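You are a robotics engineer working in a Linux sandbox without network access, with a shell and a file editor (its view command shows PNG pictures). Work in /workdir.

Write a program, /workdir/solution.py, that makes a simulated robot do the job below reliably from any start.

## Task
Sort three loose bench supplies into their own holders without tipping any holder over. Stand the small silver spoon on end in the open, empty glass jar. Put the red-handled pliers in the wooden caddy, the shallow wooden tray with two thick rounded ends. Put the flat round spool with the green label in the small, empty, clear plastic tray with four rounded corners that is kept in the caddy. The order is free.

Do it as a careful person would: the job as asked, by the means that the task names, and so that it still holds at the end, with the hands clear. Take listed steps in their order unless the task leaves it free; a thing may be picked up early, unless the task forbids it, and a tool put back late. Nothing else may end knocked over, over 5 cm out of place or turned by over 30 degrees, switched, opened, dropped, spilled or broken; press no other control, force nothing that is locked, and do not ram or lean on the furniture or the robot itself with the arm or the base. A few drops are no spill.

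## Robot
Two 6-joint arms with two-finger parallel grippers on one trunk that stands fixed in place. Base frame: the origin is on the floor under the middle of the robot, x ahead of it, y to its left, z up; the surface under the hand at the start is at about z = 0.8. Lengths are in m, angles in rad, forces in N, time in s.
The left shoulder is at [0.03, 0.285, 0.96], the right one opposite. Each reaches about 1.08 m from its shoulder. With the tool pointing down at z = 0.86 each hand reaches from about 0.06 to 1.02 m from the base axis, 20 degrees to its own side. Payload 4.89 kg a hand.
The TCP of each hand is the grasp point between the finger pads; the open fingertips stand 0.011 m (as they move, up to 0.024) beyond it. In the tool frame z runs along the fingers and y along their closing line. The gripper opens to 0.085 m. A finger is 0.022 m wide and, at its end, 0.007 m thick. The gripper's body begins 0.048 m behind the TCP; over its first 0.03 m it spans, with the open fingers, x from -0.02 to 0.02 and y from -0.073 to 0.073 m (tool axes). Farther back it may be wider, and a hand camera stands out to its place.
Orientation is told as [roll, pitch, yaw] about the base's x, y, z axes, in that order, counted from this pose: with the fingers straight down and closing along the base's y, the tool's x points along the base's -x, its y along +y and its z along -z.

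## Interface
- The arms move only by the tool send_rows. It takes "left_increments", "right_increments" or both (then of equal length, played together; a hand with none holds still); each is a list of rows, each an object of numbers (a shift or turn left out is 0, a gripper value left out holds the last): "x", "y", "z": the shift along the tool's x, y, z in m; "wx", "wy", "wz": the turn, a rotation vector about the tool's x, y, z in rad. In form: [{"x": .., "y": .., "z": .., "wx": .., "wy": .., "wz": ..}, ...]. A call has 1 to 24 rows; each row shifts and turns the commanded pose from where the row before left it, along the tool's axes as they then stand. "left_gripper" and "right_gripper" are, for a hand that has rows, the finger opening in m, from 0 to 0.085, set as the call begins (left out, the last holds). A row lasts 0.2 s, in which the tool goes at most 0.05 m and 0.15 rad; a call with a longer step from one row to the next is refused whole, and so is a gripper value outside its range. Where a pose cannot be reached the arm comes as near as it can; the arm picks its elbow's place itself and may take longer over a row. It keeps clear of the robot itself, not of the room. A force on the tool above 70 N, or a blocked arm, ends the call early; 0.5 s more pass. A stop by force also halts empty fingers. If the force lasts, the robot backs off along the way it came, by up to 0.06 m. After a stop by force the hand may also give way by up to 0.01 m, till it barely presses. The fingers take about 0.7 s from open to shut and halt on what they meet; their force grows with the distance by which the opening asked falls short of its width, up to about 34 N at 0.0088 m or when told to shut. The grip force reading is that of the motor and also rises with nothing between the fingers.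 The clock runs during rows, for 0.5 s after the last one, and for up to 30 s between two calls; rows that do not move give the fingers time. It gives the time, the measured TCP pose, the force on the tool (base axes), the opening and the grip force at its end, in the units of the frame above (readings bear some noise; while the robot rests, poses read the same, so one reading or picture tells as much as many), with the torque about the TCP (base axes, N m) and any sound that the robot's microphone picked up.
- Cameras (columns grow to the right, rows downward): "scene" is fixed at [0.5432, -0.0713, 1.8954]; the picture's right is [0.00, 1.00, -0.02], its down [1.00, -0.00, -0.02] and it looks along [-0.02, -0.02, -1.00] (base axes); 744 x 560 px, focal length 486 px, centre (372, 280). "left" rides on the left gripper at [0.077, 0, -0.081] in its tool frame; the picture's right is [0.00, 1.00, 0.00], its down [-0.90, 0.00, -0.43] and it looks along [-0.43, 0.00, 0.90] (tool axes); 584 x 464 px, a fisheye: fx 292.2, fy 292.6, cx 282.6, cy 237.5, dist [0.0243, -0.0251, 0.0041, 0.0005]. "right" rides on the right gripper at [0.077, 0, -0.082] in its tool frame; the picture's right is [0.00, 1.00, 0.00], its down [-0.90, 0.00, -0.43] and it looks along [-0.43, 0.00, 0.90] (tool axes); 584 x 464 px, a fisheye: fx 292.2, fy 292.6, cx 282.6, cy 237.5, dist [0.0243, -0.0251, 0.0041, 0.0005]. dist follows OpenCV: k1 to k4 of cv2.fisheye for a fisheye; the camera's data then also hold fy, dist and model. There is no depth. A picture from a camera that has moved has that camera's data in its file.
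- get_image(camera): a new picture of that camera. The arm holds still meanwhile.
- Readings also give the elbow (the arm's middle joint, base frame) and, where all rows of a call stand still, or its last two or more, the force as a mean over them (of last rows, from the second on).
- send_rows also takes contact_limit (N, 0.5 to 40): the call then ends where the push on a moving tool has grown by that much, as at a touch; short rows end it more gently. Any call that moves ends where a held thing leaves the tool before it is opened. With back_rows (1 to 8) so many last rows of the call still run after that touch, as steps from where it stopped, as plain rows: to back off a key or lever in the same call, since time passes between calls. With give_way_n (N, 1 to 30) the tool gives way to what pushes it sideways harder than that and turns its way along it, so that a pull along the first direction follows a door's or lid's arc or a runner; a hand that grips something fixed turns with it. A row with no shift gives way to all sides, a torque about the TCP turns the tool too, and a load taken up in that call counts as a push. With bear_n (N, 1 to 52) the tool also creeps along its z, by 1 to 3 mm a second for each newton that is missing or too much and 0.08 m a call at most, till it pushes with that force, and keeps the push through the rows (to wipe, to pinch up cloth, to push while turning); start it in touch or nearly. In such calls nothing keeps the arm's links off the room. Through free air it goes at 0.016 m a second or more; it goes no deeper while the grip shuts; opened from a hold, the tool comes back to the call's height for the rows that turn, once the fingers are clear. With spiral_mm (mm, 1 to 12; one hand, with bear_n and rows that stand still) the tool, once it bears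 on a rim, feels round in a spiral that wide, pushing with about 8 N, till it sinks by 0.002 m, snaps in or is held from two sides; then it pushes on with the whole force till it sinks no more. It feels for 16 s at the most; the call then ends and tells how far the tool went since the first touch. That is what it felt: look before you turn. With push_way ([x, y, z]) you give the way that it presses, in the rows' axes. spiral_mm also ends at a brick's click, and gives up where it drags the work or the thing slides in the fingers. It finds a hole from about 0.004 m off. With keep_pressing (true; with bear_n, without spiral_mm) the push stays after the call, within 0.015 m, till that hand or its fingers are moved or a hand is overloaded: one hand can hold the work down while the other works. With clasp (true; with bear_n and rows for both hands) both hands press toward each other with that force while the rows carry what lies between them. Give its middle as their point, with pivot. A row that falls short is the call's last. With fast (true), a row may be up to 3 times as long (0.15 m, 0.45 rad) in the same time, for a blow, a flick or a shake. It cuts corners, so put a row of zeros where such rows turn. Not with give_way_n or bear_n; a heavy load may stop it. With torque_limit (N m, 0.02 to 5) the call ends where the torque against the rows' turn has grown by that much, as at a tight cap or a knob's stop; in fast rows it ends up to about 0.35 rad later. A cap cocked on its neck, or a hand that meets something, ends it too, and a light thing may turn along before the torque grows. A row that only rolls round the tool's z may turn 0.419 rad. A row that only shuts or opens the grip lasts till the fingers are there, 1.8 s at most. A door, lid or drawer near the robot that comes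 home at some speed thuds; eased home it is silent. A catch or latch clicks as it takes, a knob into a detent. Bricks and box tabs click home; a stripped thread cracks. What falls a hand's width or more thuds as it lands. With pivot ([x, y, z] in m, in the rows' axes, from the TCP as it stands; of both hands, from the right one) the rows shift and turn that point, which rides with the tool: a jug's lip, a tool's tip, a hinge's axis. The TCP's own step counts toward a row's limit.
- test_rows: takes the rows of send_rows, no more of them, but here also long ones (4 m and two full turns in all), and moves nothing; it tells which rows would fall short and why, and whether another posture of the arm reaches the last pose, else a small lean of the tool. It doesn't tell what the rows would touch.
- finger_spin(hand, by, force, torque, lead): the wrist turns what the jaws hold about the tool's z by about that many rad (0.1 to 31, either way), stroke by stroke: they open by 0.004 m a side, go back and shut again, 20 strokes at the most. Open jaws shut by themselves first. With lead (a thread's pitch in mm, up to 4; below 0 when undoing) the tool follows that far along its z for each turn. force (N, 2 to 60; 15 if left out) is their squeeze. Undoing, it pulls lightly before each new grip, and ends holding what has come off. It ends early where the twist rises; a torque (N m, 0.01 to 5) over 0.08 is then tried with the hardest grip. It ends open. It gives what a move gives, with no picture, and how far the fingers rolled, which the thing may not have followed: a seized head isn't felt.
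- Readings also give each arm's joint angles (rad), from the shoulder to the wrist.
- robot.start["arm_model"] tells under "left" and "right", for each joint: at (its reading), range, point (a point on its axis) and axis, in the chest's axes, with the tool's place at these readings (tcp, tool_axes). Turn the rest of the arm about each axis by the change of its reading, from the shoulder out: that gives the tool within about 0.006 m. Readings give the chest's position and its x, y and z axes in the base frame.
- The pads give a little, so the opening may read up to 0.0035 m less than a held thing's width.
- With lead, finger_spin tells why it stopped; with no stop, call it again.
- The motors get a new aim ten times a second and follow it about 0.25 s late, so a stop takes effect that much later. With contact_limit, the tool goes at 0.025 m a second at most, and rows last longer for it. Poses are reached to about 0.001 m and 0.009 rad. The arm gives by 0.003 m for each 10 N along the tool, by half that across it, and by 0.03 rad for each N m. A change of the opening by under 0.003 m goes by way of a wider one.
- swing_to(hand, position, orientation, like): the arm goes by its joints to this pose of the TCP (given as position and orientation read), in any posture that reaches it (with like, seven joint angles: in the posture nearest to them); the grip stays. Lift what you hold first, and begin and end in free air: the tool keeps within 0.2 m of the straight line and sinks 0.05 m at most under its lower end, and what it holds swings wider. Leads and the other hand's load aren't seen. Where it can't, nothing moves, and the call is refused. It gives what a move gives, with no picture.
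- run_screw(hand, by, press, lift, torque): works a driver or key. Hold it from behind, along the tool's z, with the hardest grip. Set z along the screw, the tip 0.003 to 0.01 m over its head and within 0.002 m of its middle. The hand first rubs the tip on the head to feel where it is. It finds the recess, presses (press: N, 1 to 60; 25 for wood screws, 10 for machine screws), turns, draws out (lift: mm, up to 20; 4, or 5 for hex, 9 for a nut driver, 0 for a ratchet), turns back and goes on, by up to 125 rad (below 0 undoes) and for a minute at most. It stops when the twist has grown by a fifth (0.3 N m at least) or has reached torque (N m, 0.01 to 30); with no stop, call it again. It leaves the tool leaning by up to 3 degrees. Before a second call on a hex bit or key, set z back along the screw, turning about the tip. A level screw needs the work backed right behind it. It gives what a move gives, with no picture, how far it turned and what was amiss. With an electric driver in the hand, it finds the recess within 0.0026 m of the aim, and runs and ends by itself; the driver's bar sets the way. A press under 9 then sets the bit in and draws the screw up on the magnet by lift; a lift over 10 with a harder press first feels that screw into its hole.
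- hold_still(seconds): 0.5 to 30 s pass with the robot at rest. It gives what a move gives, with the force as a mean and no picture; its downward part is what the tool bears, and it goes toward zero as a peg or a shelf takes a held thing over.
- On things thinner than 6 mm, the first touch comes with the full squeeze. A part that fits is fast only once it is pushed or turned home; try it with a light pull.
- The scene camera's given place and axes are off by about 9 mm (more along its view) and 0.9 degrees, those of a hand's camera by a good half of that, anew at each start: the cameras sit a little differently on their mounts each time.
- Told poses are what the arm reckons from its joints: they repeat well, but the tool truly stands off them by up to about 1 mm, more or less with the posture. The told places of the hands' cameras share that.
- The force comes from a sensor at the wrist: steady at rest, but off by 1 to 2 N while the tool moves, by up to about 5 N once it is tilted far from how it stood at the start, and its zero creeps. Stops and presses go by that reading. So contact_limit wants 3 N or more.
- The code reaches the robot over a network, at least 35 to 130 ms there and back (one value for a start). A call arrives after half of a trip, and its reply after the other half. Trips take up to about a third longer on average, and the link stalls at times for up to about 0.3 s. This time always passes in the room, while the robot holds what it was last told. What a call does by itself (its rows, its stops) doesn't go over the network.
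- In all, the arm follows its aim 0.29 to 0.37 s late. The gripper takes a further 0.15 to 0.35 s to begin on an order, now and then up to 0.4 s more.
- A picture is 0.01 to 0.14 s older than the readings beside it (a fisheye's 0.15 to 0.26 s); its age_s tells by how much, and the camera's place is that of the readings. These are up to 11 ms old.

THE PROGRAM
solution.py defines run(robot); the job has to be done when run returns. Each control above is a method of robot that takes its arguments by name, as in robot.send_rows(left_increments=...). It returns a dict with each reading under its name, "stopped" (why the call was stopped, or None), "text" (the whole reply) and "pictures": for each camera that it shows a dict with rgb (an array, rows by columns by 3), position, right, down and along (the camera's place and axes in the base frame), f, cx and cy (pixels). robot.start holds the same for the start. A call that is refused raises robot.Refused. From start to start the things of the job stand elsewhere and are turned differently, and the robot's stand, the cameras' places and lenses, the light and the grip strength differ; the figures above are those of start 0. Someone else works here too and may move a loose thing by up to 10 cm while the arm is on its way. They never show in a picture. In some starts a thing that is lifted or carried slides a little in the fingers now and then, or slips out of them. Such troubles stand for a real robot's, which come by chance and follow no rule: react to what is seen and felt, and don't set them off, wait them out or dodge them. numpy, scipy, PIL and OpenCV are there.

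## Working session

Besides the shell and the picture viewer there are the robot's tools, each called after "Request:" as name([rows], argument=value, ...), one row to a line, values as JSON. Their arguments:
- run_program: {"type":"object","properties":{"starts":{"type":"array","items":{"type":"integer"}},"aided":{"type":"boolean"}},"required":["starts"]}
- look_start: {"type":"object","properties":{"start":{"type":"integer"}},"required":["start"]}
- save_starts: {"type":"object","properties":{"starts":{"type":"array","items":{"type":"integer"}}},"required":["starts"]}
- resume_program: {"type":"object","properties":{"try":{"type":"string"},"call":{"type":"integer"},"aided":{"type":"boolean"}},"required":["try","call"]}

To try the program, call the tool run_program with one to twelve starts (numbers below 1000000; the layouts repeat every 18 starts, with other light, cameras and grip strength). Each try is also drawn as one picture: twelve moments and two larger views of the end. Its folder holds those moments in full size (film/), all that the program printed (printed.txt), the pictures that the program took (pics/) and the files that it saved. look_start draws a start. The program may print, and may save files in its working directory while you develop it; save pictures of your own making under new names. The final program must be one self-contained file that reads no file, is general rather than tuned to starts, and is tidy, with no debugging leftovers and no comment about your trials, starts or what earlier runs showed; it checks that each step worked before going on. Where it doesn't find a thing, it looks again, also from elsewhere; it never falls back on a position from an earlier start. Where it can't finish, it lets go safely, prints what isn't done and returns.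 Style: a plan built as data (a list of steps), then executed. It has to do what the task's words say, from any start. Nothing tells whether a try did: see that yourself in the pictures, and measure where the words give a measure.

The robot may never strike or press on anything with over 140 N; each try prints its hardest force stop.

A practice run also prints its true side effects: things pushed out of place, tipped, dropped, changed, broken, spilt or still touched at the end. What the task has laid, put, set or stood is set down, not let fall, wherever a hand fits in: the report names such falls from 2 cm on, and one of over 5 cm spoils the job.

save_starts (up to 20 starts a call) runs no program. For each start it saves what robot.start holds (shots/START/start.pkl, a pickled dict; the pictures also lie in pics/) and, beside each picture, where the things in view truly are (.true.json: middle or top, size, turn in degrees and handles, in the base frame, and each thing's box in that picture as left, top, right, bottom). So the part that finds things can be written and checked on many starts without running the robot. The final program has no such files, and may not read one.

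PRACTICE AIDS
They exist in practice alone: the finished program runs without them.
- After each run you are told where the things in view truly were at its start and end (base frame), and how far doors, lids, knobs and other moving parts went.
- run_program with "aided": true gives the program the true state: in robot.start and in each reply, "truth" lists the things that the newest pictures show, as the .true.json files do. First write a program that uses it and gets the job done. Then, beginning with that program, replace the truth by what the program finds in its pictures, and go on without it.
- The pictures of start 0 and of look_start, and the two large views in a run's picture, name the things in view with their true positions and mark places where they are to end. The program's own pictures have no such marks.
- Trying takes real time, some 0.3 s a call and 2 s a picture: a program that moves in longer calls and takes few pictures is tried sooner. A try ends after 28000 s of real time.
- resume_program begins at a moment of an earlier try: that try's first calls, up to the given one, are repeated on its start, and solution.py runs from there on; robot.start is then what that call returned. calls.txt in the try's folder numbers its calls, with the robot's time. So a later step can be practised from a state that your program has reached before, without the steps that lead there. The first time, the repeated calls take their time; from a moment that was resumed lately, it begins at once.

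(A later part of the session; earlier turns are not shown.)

View /tmp/m0.png

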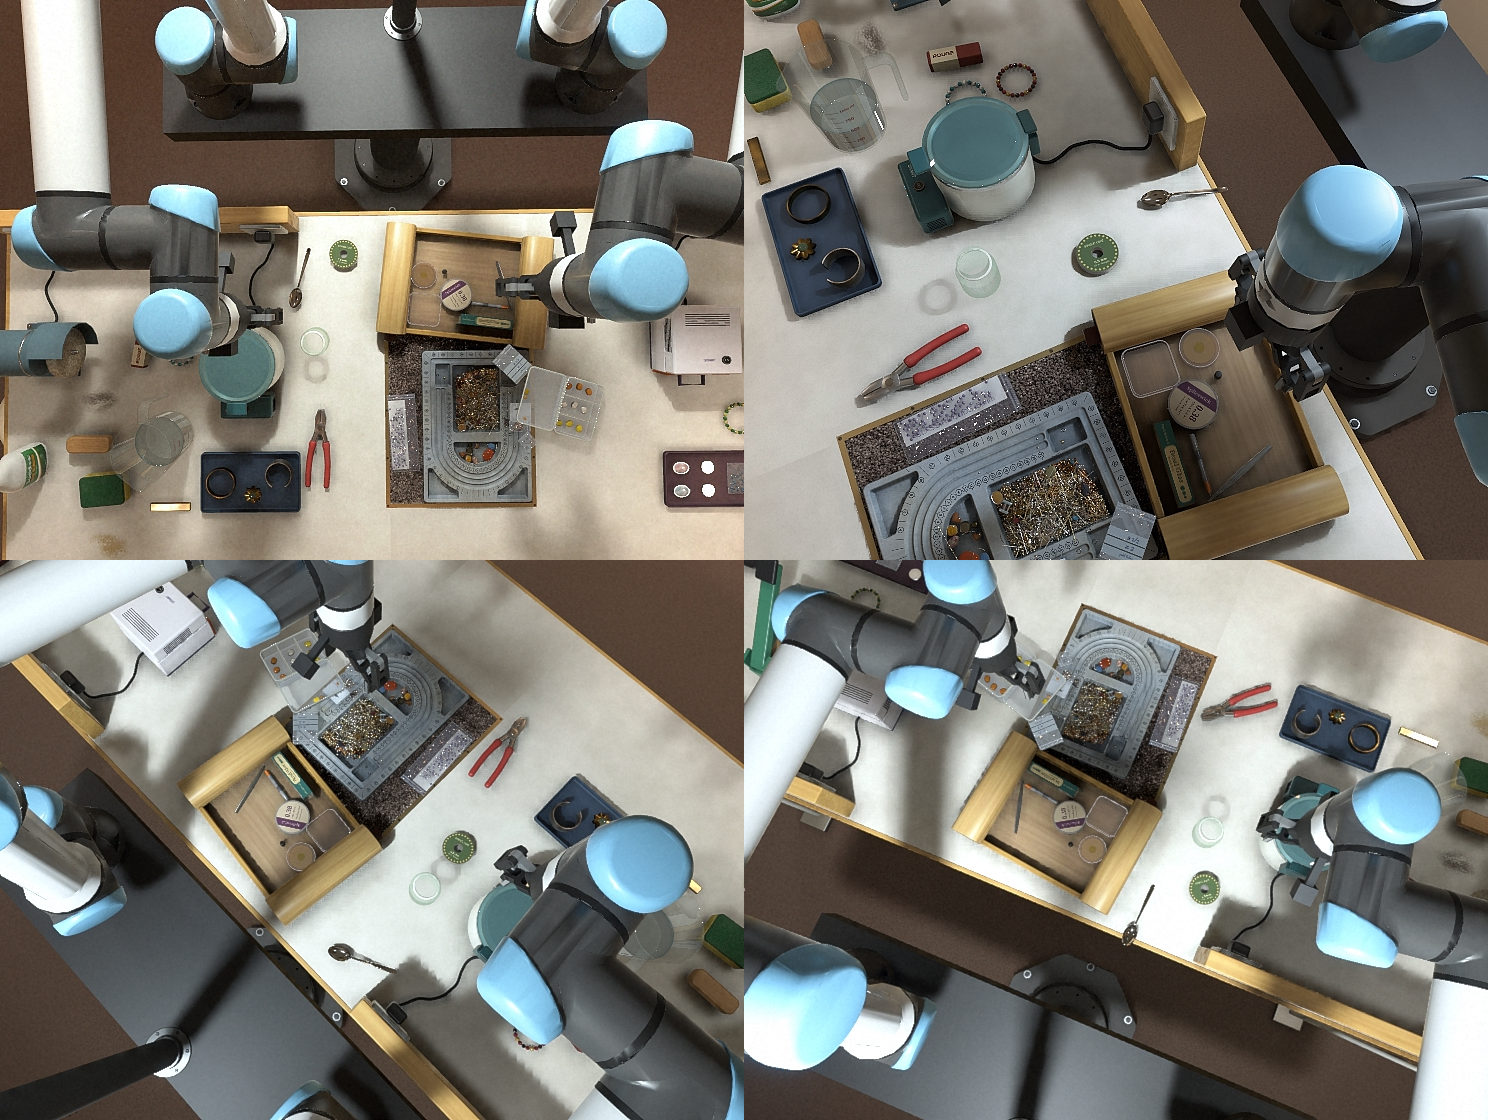

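View /tmp/m1.png

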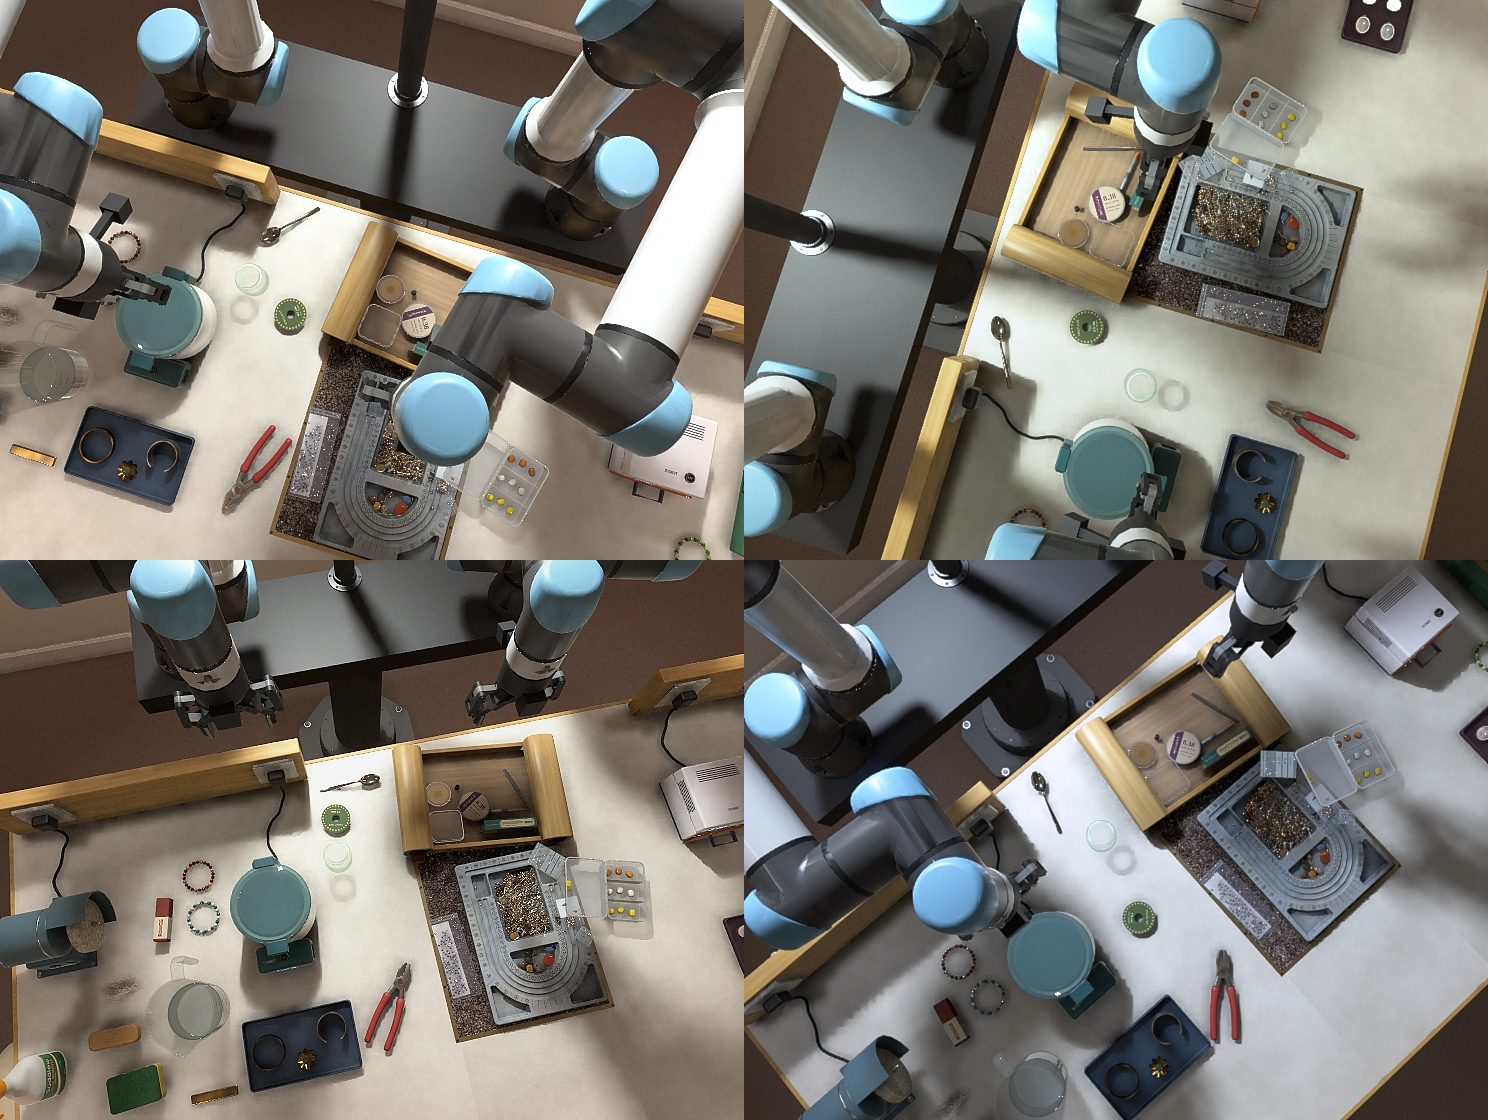

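View /tmp/m2.png

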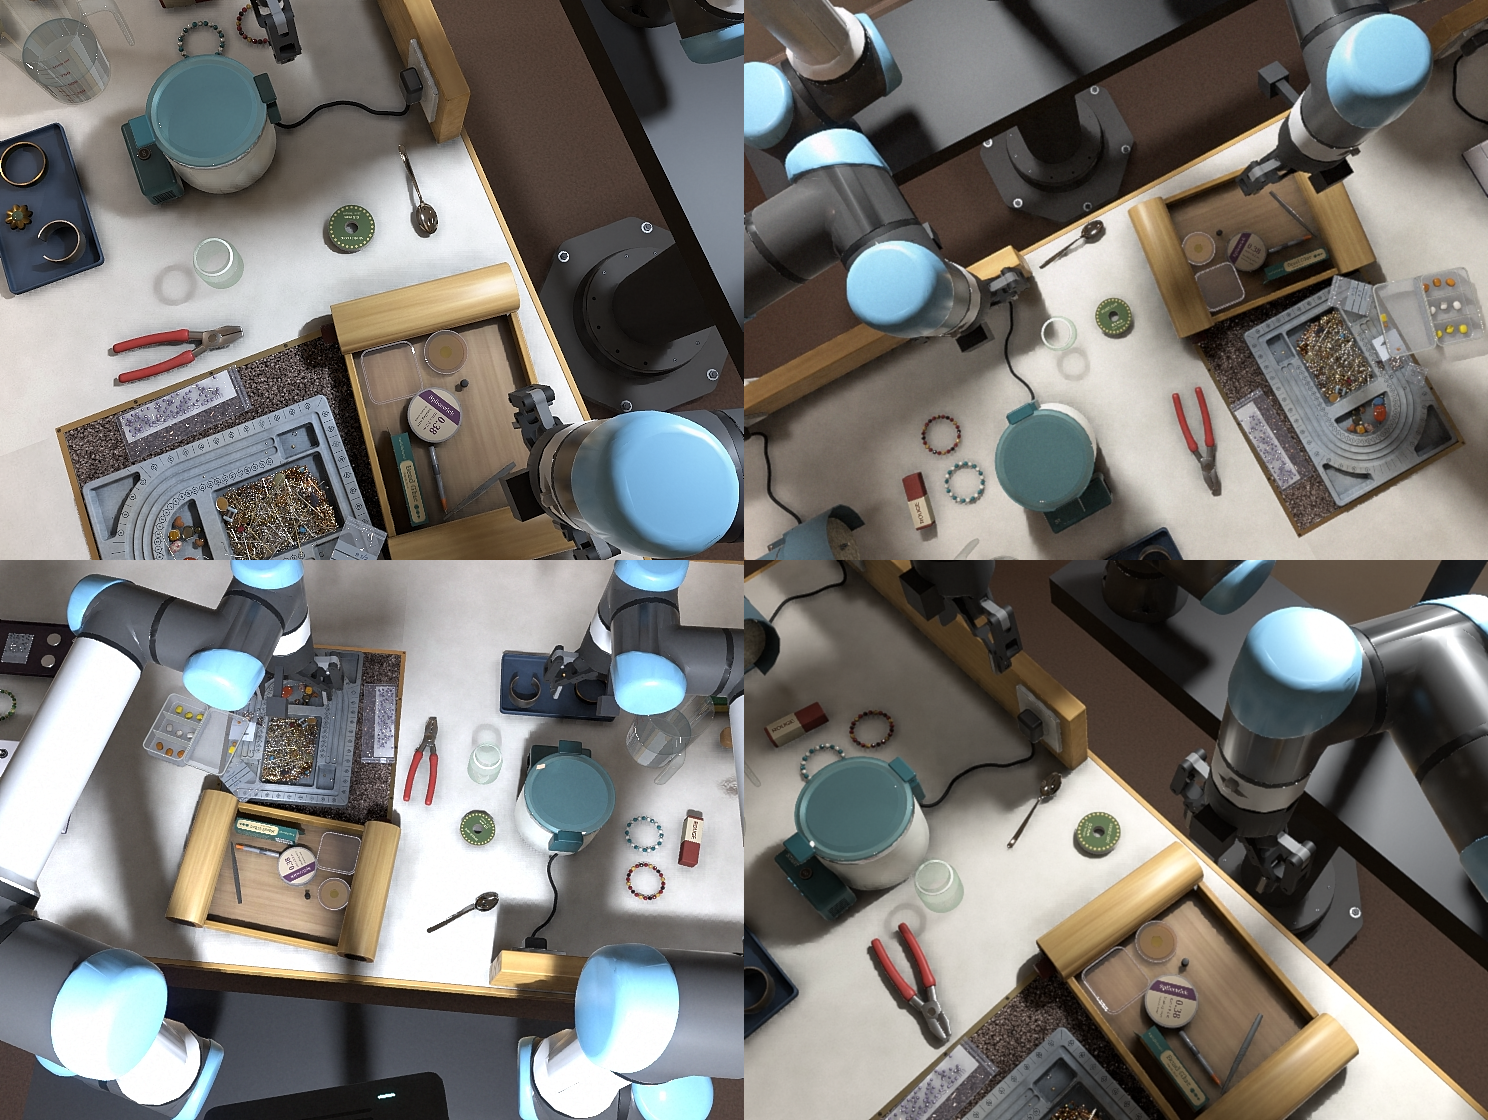

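View /tmp/m3.png

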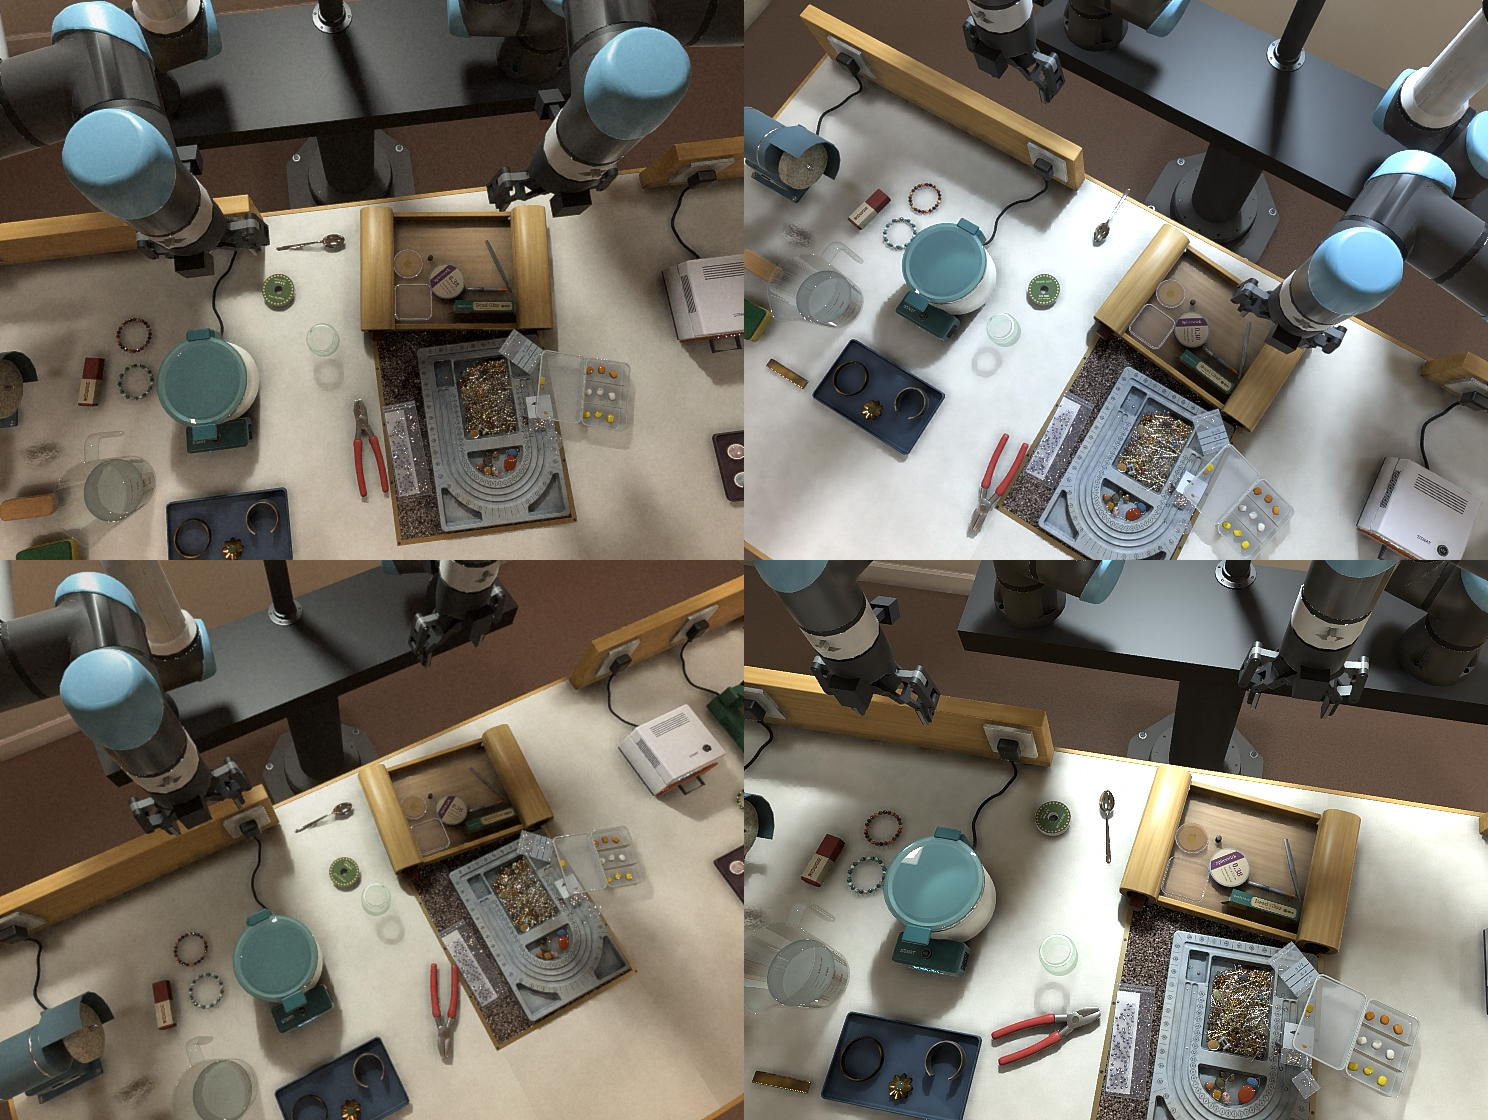

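View /tmp/m4.png

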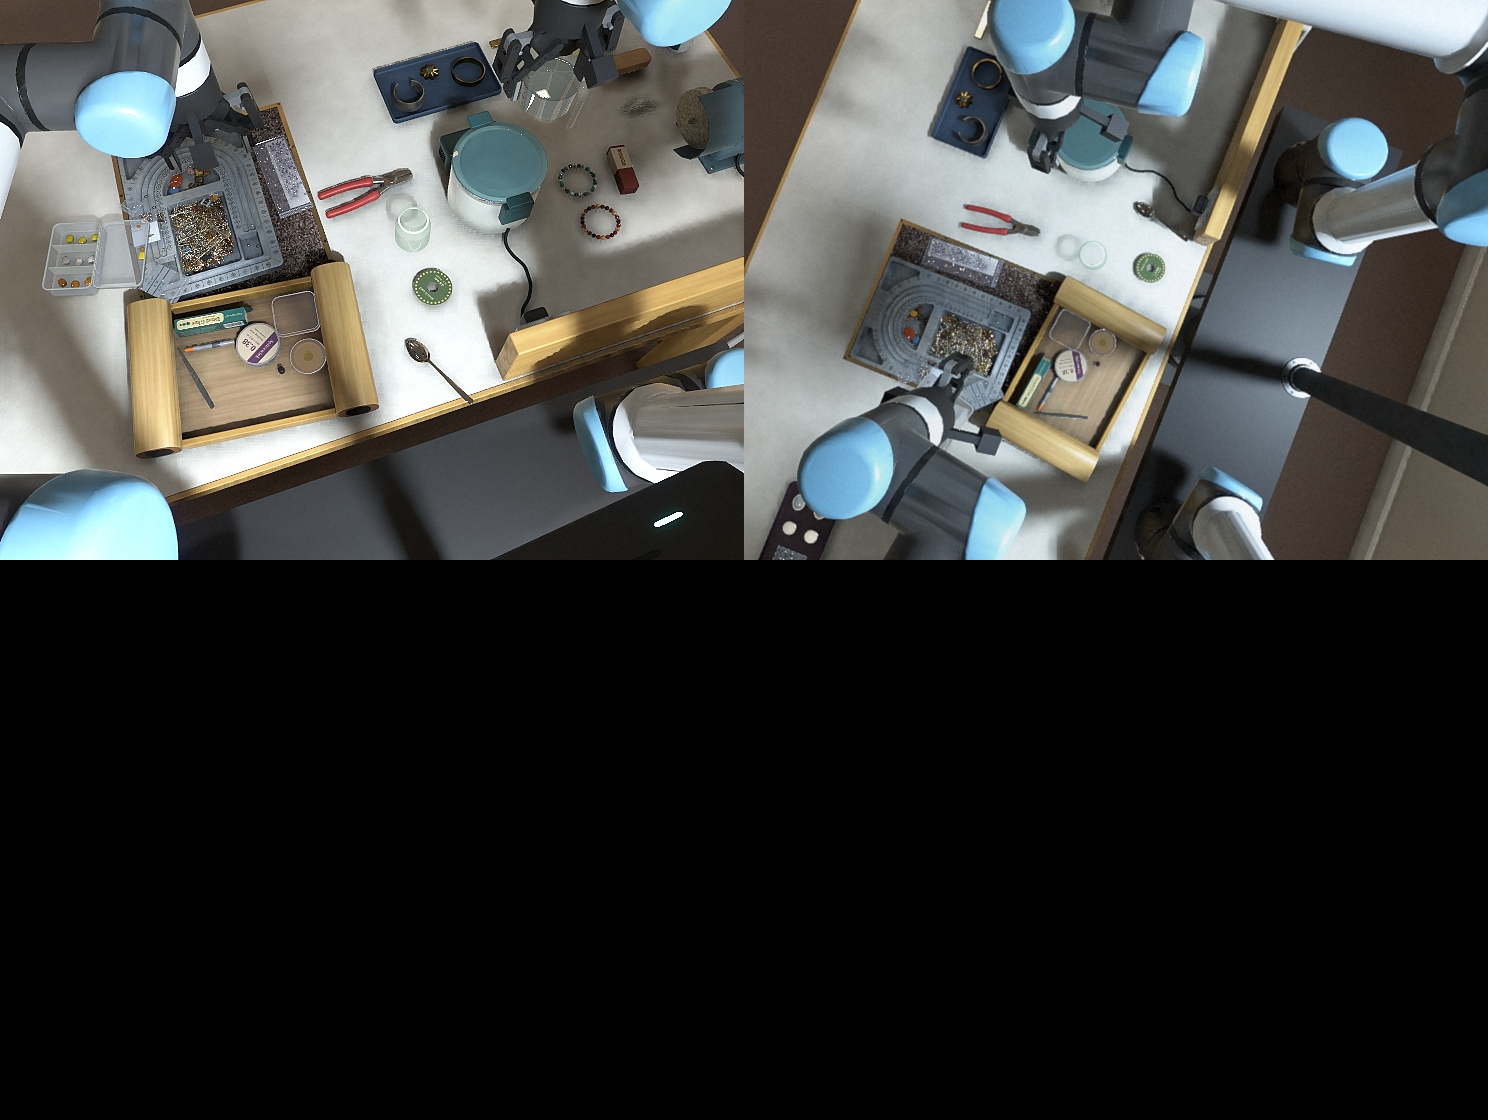

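```bash
cd /workdir; cat > solution.py <<'E'
import numpy as np, time
from scipy.spatial.transform import Rotation as Rot
R0=np.diag([-1.,1,-1])
def pose(r,h):
    return np.array(r[h+'_position']), Rot.from_euler('xyz',r[h+'_orientation']).as_matrix()@R0
def ori(yaw,pitch=0):
    return Rot.from_euler('z',yaw,degrees=True).as_matrix()@Rot.from_euler('y',pitch,degrees=True).as_matrix()@R0
class B:
    def __init__(s,robot): s.robot=robot; s.r=robot.start
    def move(s,h,p,R,grip=None,**kw):
        p0,Ra=pose(s.r,h); p=np.array(p)
        rv=Rot.from_matrix(Ra.T@R).as_rotvec()
        n=int(max(1,np.ceil(np.linalg.norm(p-p0)/0.04),np.ceil(np.linalg.norm(rv)/0.13)))
        rows=[]
        for i in range(n):
            Ri=Ra@Rot.from_rotvec(rv*i/n).as_matrix()
            d=Ri.T@(p-p0)/n
            rows.append(dict(zip(['x','y','z','wx','wy','wz'],map(float,[*d,*(rv/n)]))))
        for i in range(0,n,24):
            a={h+'_increments':rows[i:i+24]}
            if grip is not None: a[h+'_gripper']=grip
            t=time.time()
            s.r=s.robot.send_rows(**a,**kw)
        q,Rq=pose(s.r,h)
        print('move',h,n,'err',np.round(q-p,4),np.round(Rot.from_matrix(Rq@R.T).as_rotvec(),4),s.r['stopped'],list(s.r.get('pictures',{})),'clock',s.r['clock'],round(time.time()-t,1))
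    def img(s,c):
        t=time.time()
        r=s.robot.get_image(camera=c)
        print('img',c,list(r.keys()),r.get(c+'_position'),round(time.time()-t,1))
        return r
def run(robot):
    b=B(robot)
    print(robot.start['truth'] if 'truth' in robot.start else None)
    b.move('left',[0.45,0.55,1.2],ori(0))
    print(b.r['text'])
    def view(t,hgt,yaw=0,pitch=25.5):
        R=ori(yaw,pitch)
        cam=np.array(t)+[0,0,hgt]
        p=cam-R@np.array([0.077,0,-0.082])
        p0,_=pose(b.r,'right')
        b.move('right',[p[0],p[1],max(p0[2],1.0)],R)
        b.move('right',p,R)
        r=b.img('right')
        return r
    r=view([0.499,-0.236,0.8],0.2)
    print(r['text'])
    view([0.447,-0.14,0.8],0.16)
    view([0.64,-0.203,0.8],0.26)
    view([0.573,0.038,0.8],0.18,pitch=10)
    view([0.521,0.126,0.8],0.26)
    view([0.8,-0.19,0.8],0.17,pitch=0)
    b.move('right',[0.7,-0.19,1.0],ori(0),grip=0.0)
    b.img('right')
    b.img('scene')
    r=robot.test_rows(right_increments=[{'x':-0.35,'y':0.1,'z':0.18}])
    print(r)
E
```

```text
(no output)
```

Request:
run_program(starts=[0], aided=true)

```text
start 0: the program ran to its end; ended at 27 s after 23 calls; force stops 0; side effects: none; picture: runs/002_start0/film.png
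truly, at the start (base frame, m): bead spoon middle [0.499, -0.236, 0.807], turned -15.0 degrees; empty bead jar middle [0.64, -0.203, 0.839], turned 142.0 degrees; pliers middle [0.879, -0.19, 0.808], turned 176.0 degrees; wooden caddy middle [0.521, 0.126, 0.828], turned 83.0 degrees; stretch cord spool middle [0.447, -0.14, 0.806], turned 78.0 degrees; clear spool tray middle [0.573, 0.038, 0.812], turned 83.0 degrees; cleaner lid middle [0.681, -0.35, 0.916], turned to -0.0 degrees (shut 0.0, open 100.0); ultrasonic cleaner plug middle [0.408, -0.3, 0.885], turned 90.0 degrees; ultrasonic cleaner middle [0.697, -0.35, 0.855], turned 90.0 degrees; ultrasonic cleaner cord middle [0.496, -0.328, 0.811]; cleaner start key middle [0.781, -0.35, 0.854], slid to -0.0 (shut 0.0, open 0.002); glue carton middle [0.601, 0.165, 0.818], turned 83.0 degrees; small glue bottle middle [0.601, 0.173, 0.815], turned 160.0 degrees; bead reamer middle [0.566, 0.187, 0.81], turned 82.0 degrees; tweezer leg middle [0.517, 0.217, 0.809], turned to -0.0 degrees (shut 0.0, open 2.0); beaded bangle middle [0.57, -0.51, 0.804], turned 90.0 degrees
truly, at the end (base frame, m): bead spoon middle [0.499, -0.236, 0.807], turned -15.0 degrees; empty bead jar middle [0.64, -0.203, 0.839], turned 142.0 degrees; pliers middle [0.879, -0.19, 0.808], turned 176.0 degrees; wooden caddy middle [0.521, 0.126, 0.828], turned 83.0 degrees; stretch cord spool middle [0.447, -0.14, 0.806], turned 78.0 degrees; clear spool tray middle [0.573, 0.038, 0.812], turned 83.0 degrees; cleaner lid middle [0.681, -0.35, 0.916], turned to -0.0 degrees (shut 0.0, open 100.0); ultrasonic cleaner middle [0.697, -0.35, 0.855], turned 90.0 degrees; cleaner start key middle [0.781, -0.35, 0.854], slid to -0.0 (shut 0.0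, open 0.002); needle case cap middle [0.629, -0.038, 0.818], turned 83.0 degrees; long packet of beads middle [0.847, -0.011, 0.803], turned 93.0 degrees; silver cuff middle [0.928, -0.285, 0.816], turned 0.0 degrees; ultrasonic cleaner cord middle [0.496, -0.328, 0.811]; UV resin lamp plug middle [0.408, 0.61, 0.885], turned 90.0 degrees; ultrasonic cleaner plug middle [0.408, -0.3, 0.885], turned 90.0 degrees; repair tray middle [0.95, -0.35, 0.807], turned 90.0 degrees
truly, parts that move: cleaner lid turns from 0 (shut) to 100 (open) degrees: -0 at the start, -0 to -0 on the way, -0 at the end; cleaner start key slides from 0 (shut) to 2 (open) mm: -0 at the start, -0 to -0 on the way, -0 at the end; tweezer leg turns from 0 (shut) to 2 (open) degrees: -0 at the start, -0 to -0 on the way, -0 at the end
': [0.14, 0.029, 0.014], 'yaw': -15.0, 'tilt': 0, 'foot_top_z': [0.8, 0.814], 'handles': [[0.48, -0.231, 0.807]]}, {'name': 'empty bead jar', 'centre': [0.64, -0.203, 0.839], 'size': [0.06, 0.06, 0.078], 'yaw': 142.0, 'tilt': 0, 'foot_top_z': [0.8, 0.878]}, {'name': 'pliers', 'centre': [0.879, -0.19, 0.808], 'size': [0.173, 0.04, 0.016], 'yaw': 176.0, 'tilt': 1, 'foot_top_z': [0.798, 0.817], 'handles': [[0.918, -0.2, 0.807]]}, {'name': 'wooden caddy', 'centre': [0.521, 0.126, 0.828], 'size': [0.367, 0.239, 0.056], 'yaw': 83.0, 'tilt': 0, 'foot_top_z': [0.8, 0.856]}, {'name': 'stretch cord spool', 'centre': [0.447, -0.14, 0.806], 'size': [0.065, 0.065, 0.012], 'yaw': 78.0, 'tilt': 0, 'foot_top_z': [0.8, 0.812]}, {'name': 'clear spool tray', 'centre': [0.573, 0.038, 0.812], 'size': [0.073, 0.071, 0.013], 'yaw': 83.0, 'tilt': 0, 'foot_top_z': [0.805, 0.818]}, {'name': 'cleaner lid', 'centre': [0.681, -0.35, 0.916], 'handles': [[0.772, -0.35, 0.915]], 'moves': 'turns',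 'axis': [0.0, -1.0, 0.0], 'pivot': [0.596, -0.35, 0.915], 'now': -0.0, 'shut_open': [0.0, 100.0]}, {'name': 'ultrasonic cleaner', 'centre': [0.697, -0.35, 0.855], 'size': [0.152, 0.21, 0.11], 'yaw': 90.0, 'tilt': 0, 'foot_top_z': [0.8, 0.91]}, {'name': 'cleaner start key', 'centre': [0.781, -0.35, 0.854], 'handles': [[0.781, -0.35, 0.855]], 'moves': 'slides', 'axis': [0.0, 0.0, -1.0], 'now': -0.0, 'shut_open': [0.0, 0.002]}, {'name': 'needle case cap', 'centre': [0.629, -0.038, 0.818], 'size': [0.025, 0.025, 0.026], 'yaw': 83.0, 'tilt': 90, 'foot_top_z': [0.805, 0.831]}, {'name': 'long packet of beads', 'centre': [0.847, -0.011, 0.803], 'size': [0.062, 0.17, 0.006], 'yaw': 93.0, 'tilt': 0, 'foot_top_z': [0.8, 0.806]}, {'name': 'silver cuff', 'centre': [0.928, -0.285, 0.816], 'size': [0.055, 0.057, 0.024], 'yaw': 0.0, 'tilt': 0, 'foot_top_z': [0.804, 0.828]}, {'name': 'ultrasonic cleaner cord', 'centre': [0.496, -0.328, 0.811], 'corners': [[0.418, -0.302, 0.841], [0.603, -0.35, 0.82], [0.603, -0.35, 0.82], [0.421, -0.299, 0.82]], 'top_z': 0.855}, {'name': 'UV resin lamp plug', 'centre': [0.408, 0.61, 0.885], 'size': [0.036, 0.04, 0.043], 'yaw': 90.0, 'tilt': 90, 'foot_top_z': [0.865, 0.905]}, {'name': 'ultrasonic cleaner plug', 'centre': [0.408, -0.3, 0.885], 'size': [0.036, 0.04, 0.043], 'yaw': 90.0, 'tilt': 90, 'foot_top_z': [0.865, 0.905]}, {'name': 'repair tray', 'centre': [0.95, -0.35, 0.807], 'size': [0.22, 0.13, 0.014], 'yaw': 90.0, 'tilt': 0, 'foot_top_z': [0.8, 0.814]}], 'pictures': {}}
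```

```bash
cd /workdir/runs/002_start0; ls -R . | head -80; cut -c1-600 printed.txt | sed 1d; cat calls.txt | cut -c1-200
```

```text
.:
calls.txt
film
film.png
pics
printed.txt
solution.py

./film:
00_0s.png
01_6s.png
02_6s.png
03_12s.png
04_12s.png
05_18s.png
06_18s.png
07_24s.png
08_24s.png
09_26s.png
10_26s.png
11_27s.png

./pics:
000_left.json
000_left.png
000_right.json
000_right.png
000_scene.json
000_scene.png
005_right.json
005_right.png
008_right.json
008_right.png
012_right.json
012_right.png
015_right.json
015_right.png
019_right.json
019_right.png
023_right.json
023_right.png
025_right.json
025_right.png
026_scene.json
026_scene.png
move left 10 err [-0.0004 -0.0003  0.0001] [-0.004 -0.002 -0.   ] None [] clock 2.7 4.9
clock: 2.7
left_position: [0.4496, 0.5497, 1.2001]
left_orientation: [-0.004, -0.002, 0.0]
left_contact_force: [0.3, -0.6, 0.4]
left_wrist_torque: [0.08, 0.03, -0.02]
left_width: 0.0853
left_grip_force: 0.1
left_joint angles: [-0.656, -0.232, 0.0, 1.628, 1.395, 1.567, -0.656]
left_elbow: [-0.013, 0.3549, 1.374]
right_position: [0.5716, -0.2883, 1.0907]
right_orientation: [0.0, 0.0, 0.0]
right_contact_force: [0.1, 0.0, -0.2]
right_wrist_torque: [-0.01, 0.0, 0.02]
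right_width: 0.0853
right_grip_force: 0.0
right_joint angles: [-0.005, 0.052, 0.0, 1.649, 1.703, 1.571, -0.005]
right_elbow: [0.083, -0.4131, 1.384]
left joints allow a turn about the tool's z of: [2.269, -3.665]
chest position: [-0.0001, -0.0001, 0.96]
chest axes: [[1.0, 0.0001, 0.0], [-0.0001, 1.0, 0.0], [0.0, 0.0, 1.0]]
move right 4 err [0.0003 0.0001 0.001 ] [ 0.0036 -0.0051  0.0003] None [] clock 4.2 2.8
move right 5 err [-0.0015 -0.0009 -0.0012] [-0.      0.0069  0.002 ] None [] clock 6.1 3.5
img right ['stopped', 'text', 'taken', 'truth', 'pictures'] None 3.4
taken
move right 4 err [-0.0002  0.0008  0.0002] [-0.0045 -0.005  -0.0069] None [] clock 7.8 2.2
move right 4 err [-0.0002  0.0002 -0.0006] [0.0036 0.009  0.0033] None [] clock 9.3 3.0
img right ['stopped', 'text', 'taken', 'truth', 'pictures'] None 2.5
move right 7 err [-0.0013  0.0008  0.0022] [ 0.0018 -0.0051  0.0011] None [] clock 11.6 4.2
move right 2 err [ 0.0005 -0.0004 -0.0006] [ 0.     -0.0001  0.002 ] None [] clock 12.7 2.8
img right ['stopped', 'text', 'taken', 'truth', 'pictures'] None 2.1
move right 7 err [ 0.0005  0.0005 -0.0009] [-0.0089  0.0035 -0.0034] None [] clock 14.9 4.3
move right 3 err [ 0.0003  0.0006 -0.0001] [ 0.0039 -0.0015 -0.0037] None [] clock 16.3 1.7
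img right ['stopped', 'text', 'taken', 'truth', 'pictures'] None 2.2
move right 5 err [-0.0006 -0.0007  0.0003] [ 0.0054 -0.0071 -0.0006] None [] clock 18.1 3.2
move right 2 err [-0.0002 -0.0005 -0.0004] [-0.0027  0.0049  0.0083] None [] clock 19.2 2.5
img right ['stopped', 'text', 'taken', 'truth', 'pictures'] None 2.5
move right 12 err [-0.0009 -0.0009 -0.0002] [-0.002  0.    -0.007] None [] clock 22.8 5.1
move right 3 err [-0.0004  0.0007  0.0006] [-0.002 -0.     0.002] None [] clock 24.1 1.7
img right ['stopped', 'text', 'taken', 'truth', 'pictures'] None 2.7
move right 6 err [ 0.0005 -0.0007 -0.0003] [0.    0.    0.002] None [] clock 26.1 3.9
img right ['stopped', 'text', 'taken', 'truth', 'pictures'] None 2.5
img scene ['stopped', 'text', 'taken', 'truth', 'pictures'] None 1.1
{'stopped': None, 'text': 'right hand would fall short: row 1 (row 1: joint 3 at its end (1 is at the shoulder); short by 0.148 m and 0.0 rad; no clear posture reaches the last pose from here)', 'right hand would fall short': 'row 1 (row 1: joint 3 at its end (1 is at the shoulder); short by 0.148 m and 0.0 rad; no clear posture reaches the last pose from here)', 'truth': [{'name': 'bead spoon', 'centre': [0.499, -0.236, 0.807], 'size': [0.14, 0.029, 0.014], 'yaw': -15.0, 'tilt': 0, 'foot_top_z': [0.8, 0.814], 'handles': [[0.48, -0.231, 0.807]]}, {'name': 'empty bead jar', 'centre': [0.64, -0.
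1 2.7 s send_rows
2 4.2 s send_rows
3 6.1 s send_rows
4 6.2 s get_image
5 7.8 s send_rows
6 9.3 s send_rows
7 9.4 s get_image
8 11.6 s send_rows
9 12.7 s send_rows
10 12.8 s get_image
11 14.9 s send_rows
12 16.3 s send_rows
13 16.4 s get_image
14 18.1 s send_rows
15 19.2 s send_rows
16 19.4 s get_image
17 22.8 s send_rows
18 24.1 s send_rows
19 24.2 s get_image
20 26.1 s send_rows
21 26.3 s get_image
22 26.4 s get_image
23 26.6 s test_rows
```

View /workdir/runs/002_start0/film.png

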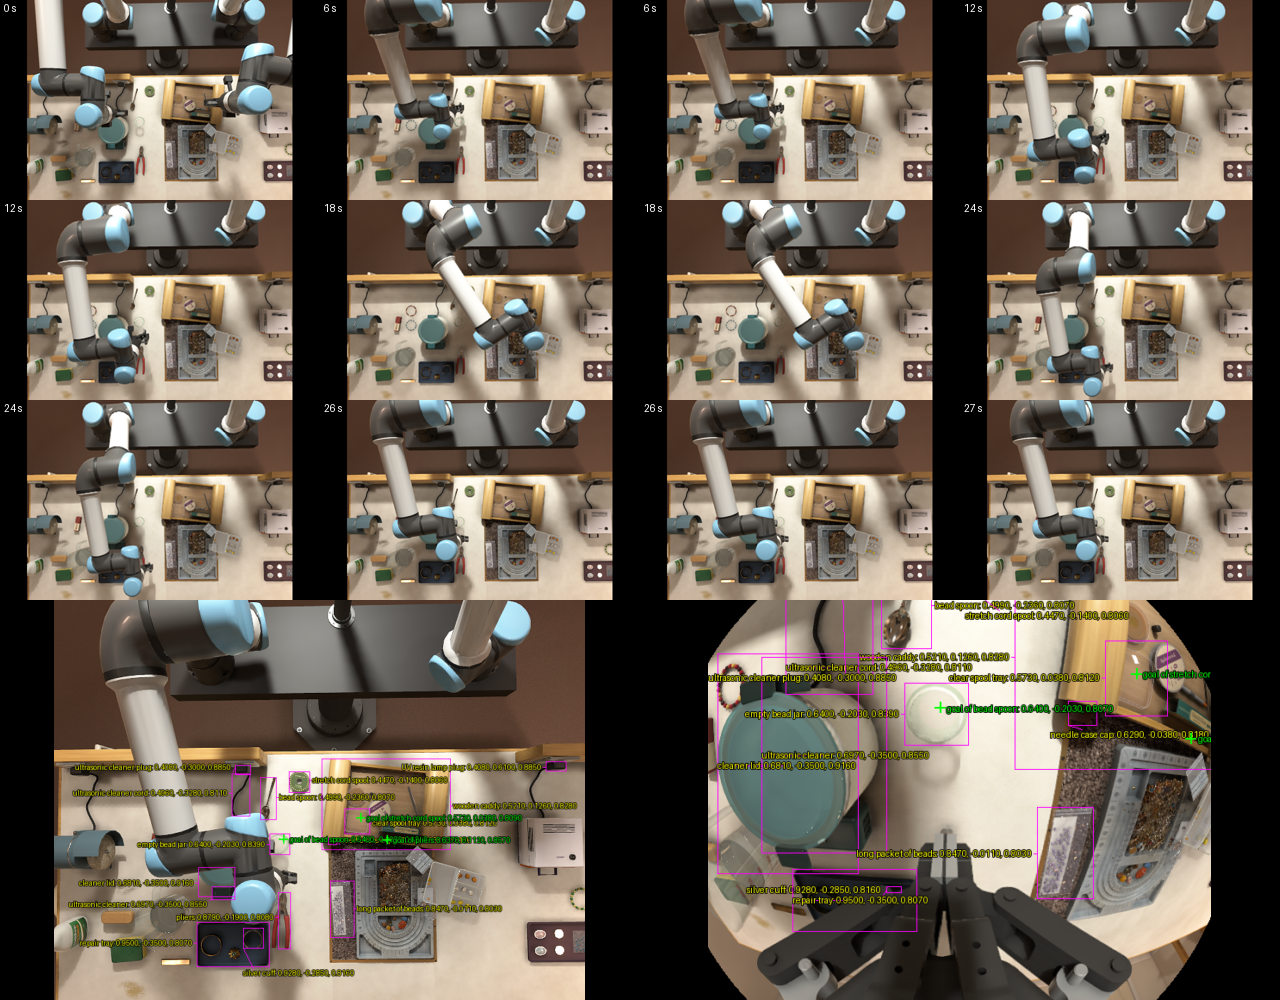

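```bash
cd /workdir; cat > mont.py <<'E'
import sys
from PIL import Image, ImageDraw
# mont.py out cols scale files...
out,cols,sc=sys.argv[1],int(sys.argv[2]),float(sys.argv[3]); fs=sys.argv[4:]
ims=[Image.open(f).convert('RGB') for f in fs]
w=int(max(i.width for i in ims)*sc); h=int(max(i.height for i in ims)*sc)
W=Image.new('RGB',(w*cols,h*((len(ims)+cols-1)//cols)))
for k,(i,f) in enumerate(zip(ims,fs)):
    i=i.resize((int(i.width*sc),int(i.height*sc)),Image.LANCZOS)
    ImageDraw.Draw(i).text((3,3),'/'.join(f.split('/')[-3:]),fill=(255,255,0))
    W.paste(i,((k%cols)*w,(k//cols)*h))
W.save(out)
E
P=runs/002_start0/pics; python3 mont.py /tmp/a.png 3 1 $P/005_right.png $P/008_right.png $P/012_right.png $P/015_right.png $P/019_right.png $P/023_right.png; cat $P/005_right.json
```

```text
{"position": [0.4971, -0.2369, 0.9985], "right": [-0.0011, 1.0, 0.0005], "down": [1.0, 0.0011, -0.0049], "along": [-0.0049, 0.0005, -1.0], "f": 292.2, "cx": 282.6, "cy": 237.5, "fy": 292.6, "dist": [0.0243, -0.0251, 0.0041, 0.0005], "model": "fisheye", "age_s": 0.196}
```

View /tmp/a.png

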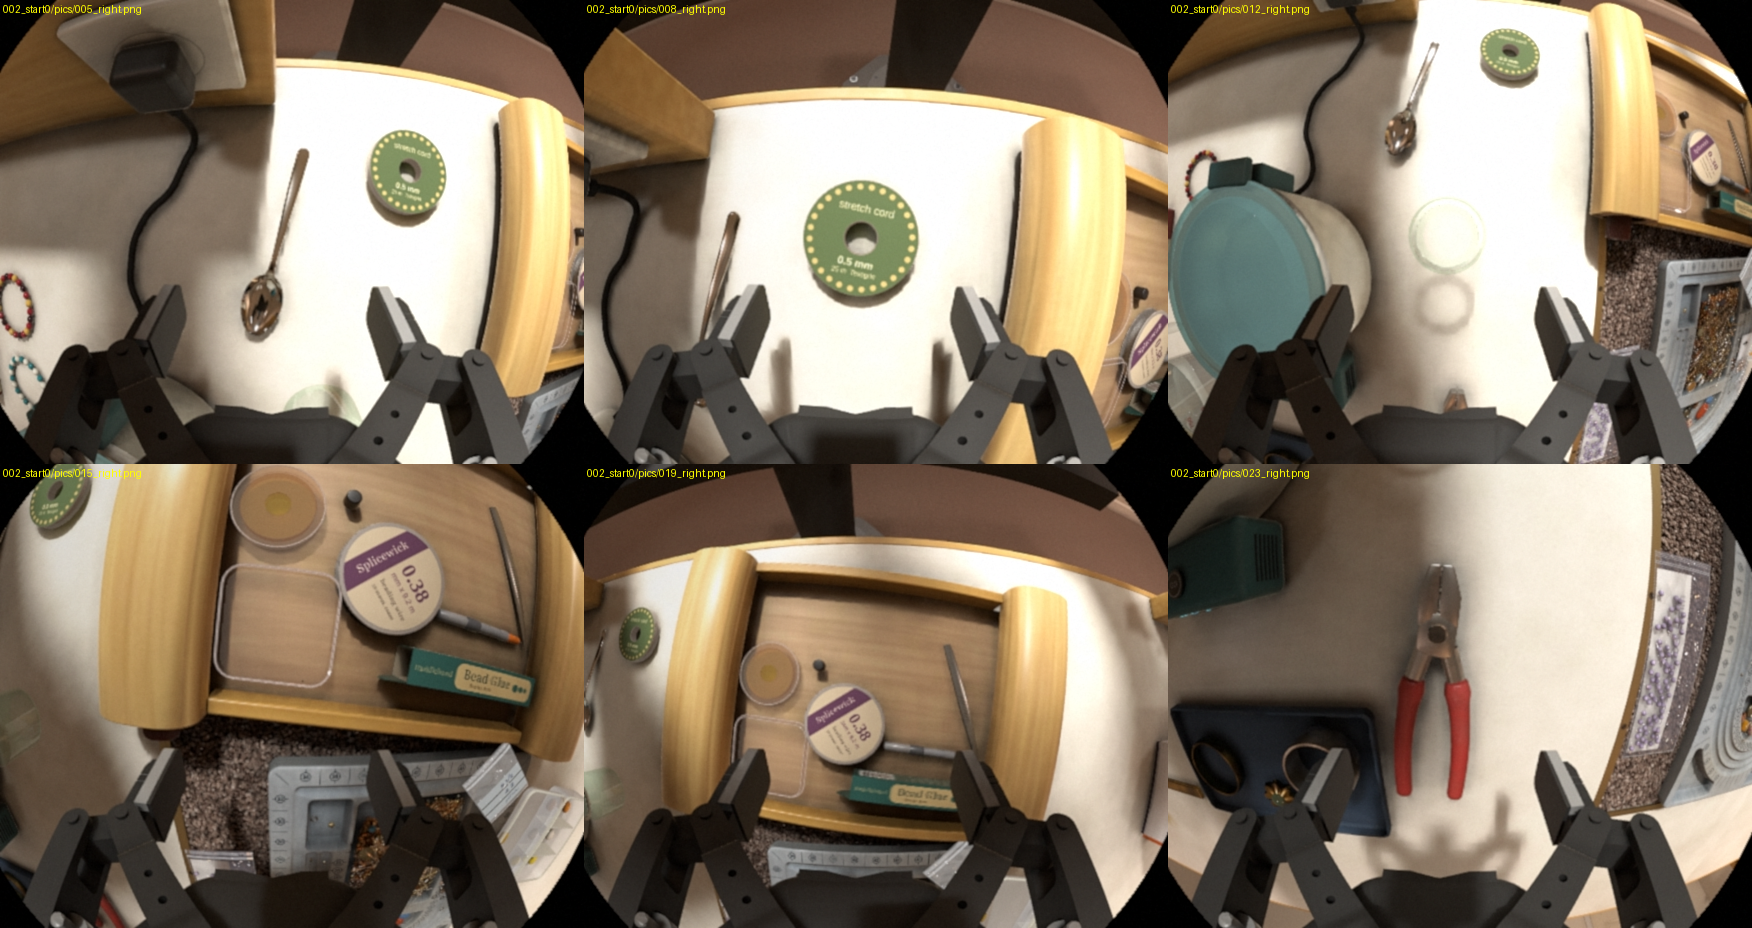

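```bash
cd /workdir; cat > devlib.py <<'E'
import json,numpy as np,cv2,pickle
def loadpic(path):
    p=json.load(open(path.replace('.png','.json')))
    p={k:(np.array(v) if isinstance(v,list) else v) for k,v in p.items()}
    p['rgb']=cv2.imread(path)[:,:,::-1].copy()
    return p
def project(p,X):
    X=np.asarray(X,float); A=np.stack([p['right'],p['down'],p['along']],1)
    c=(X-p['position'])@A
    if 'dist' in p:
        r=np.hypot(c[...,0],c[...,1])+1e-12; t=np.arctan2(r,c[...,2]); k=p['dist']
        td=t*(1+k[0]*t**2+k[1]*t**4+k[2]*t**6+k[3]*t**8)
        return np.stack([p['f']*td*c[...,0]/r+p['cx'],p['fy']*td*c[...,1]/r+p['cy']],-1)
    return np.stack([p['f']*c[...,0]/c[...,2]+p['cx'],p['f']*c[...,1]/c[...,2]+p['cy']],-1)
def ortho(p,c,half,z,res=0.0005,yaw=0):
    hx,hy=(half,half) if np.isscalar(half) else half
    u=np.arange(-hx,hx,res); v=np.arange(-hy,hy,res)
    U,V=np.meshgrid(u,v,indexing='ij'); cs,sn=np.cos(yaw),np.sin(yaw)
    X=np.stack([c[0]+cs*U-sn*V,c[1]+sn*U+cs*V,np.full_like(U,z)],-1)
    uv=project(p,X).astype(np.float32)
    return cv2.remap(p['rgb'],uv[...,0],uv[...,1],cv2.INTER_CUBIC)
def grid(im,step):
    im=im.copy(); h,w=im.shape[:2]
    for k in range(-50,51):
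        col=(255,0,0) if k==0 else (0,0,255)
        for y in range(0,h,6): 
            x=w//2+k*step
            if 0<=x<w: im[y,x]=col
        for x in range(0,w,6):
            y=h//2+k*step
            if 0<=y<h: im[y,x]=col
    return im
def save(path,im): cv2.imwrite(path,np.ascontiguousarray(im[:,:,::-1]) if im.ndim==3 else im)
def truth(s):
    T={}
    for c in ['scene','left','right']:
        for t in json.load(open(f'/workdir/shots/{s}/pics/000_{c}.true.json'))['things']:
            T.setdefault(t['name'],t)
    return T
E
python3 - <<'E'
from devlib import *
P='runs/002_start0/pics/'
a=grid(ortho(loadpic(P+'019_right.png'),[0.521,0.126],(0.14,0.2),0.808,0.00025*2,np.radians(-7)),40)
b=grid(ortho(loadpic(P+'015_right.png'),[0.573,0.038],(0.07,0.08),0.818,0.00025,np.radians(-7)),40)
c=grid(ortho(loadpic(P+'023_right.png'),[0.879,-0.19],(0.1,0.05),0.812,0.00025,np.radians(-4)),40)
d=grid(ortho(loadpic(P+'005_right.png'),[0.499,-0.236],(0.1,0.05),0.807,0.00025,np.radians(-15)),40)
e=grid(ortho(loadpic(P+'008_right.png'),[0.447,-0.14],(0.1,0.05),0.812,0.00025,0),40)
save('/tmp/a.png',np.hstack([a,b])); save('/tmp/b.png',np.hstack([c,d,e]))
E
```

```text
(no output)
```

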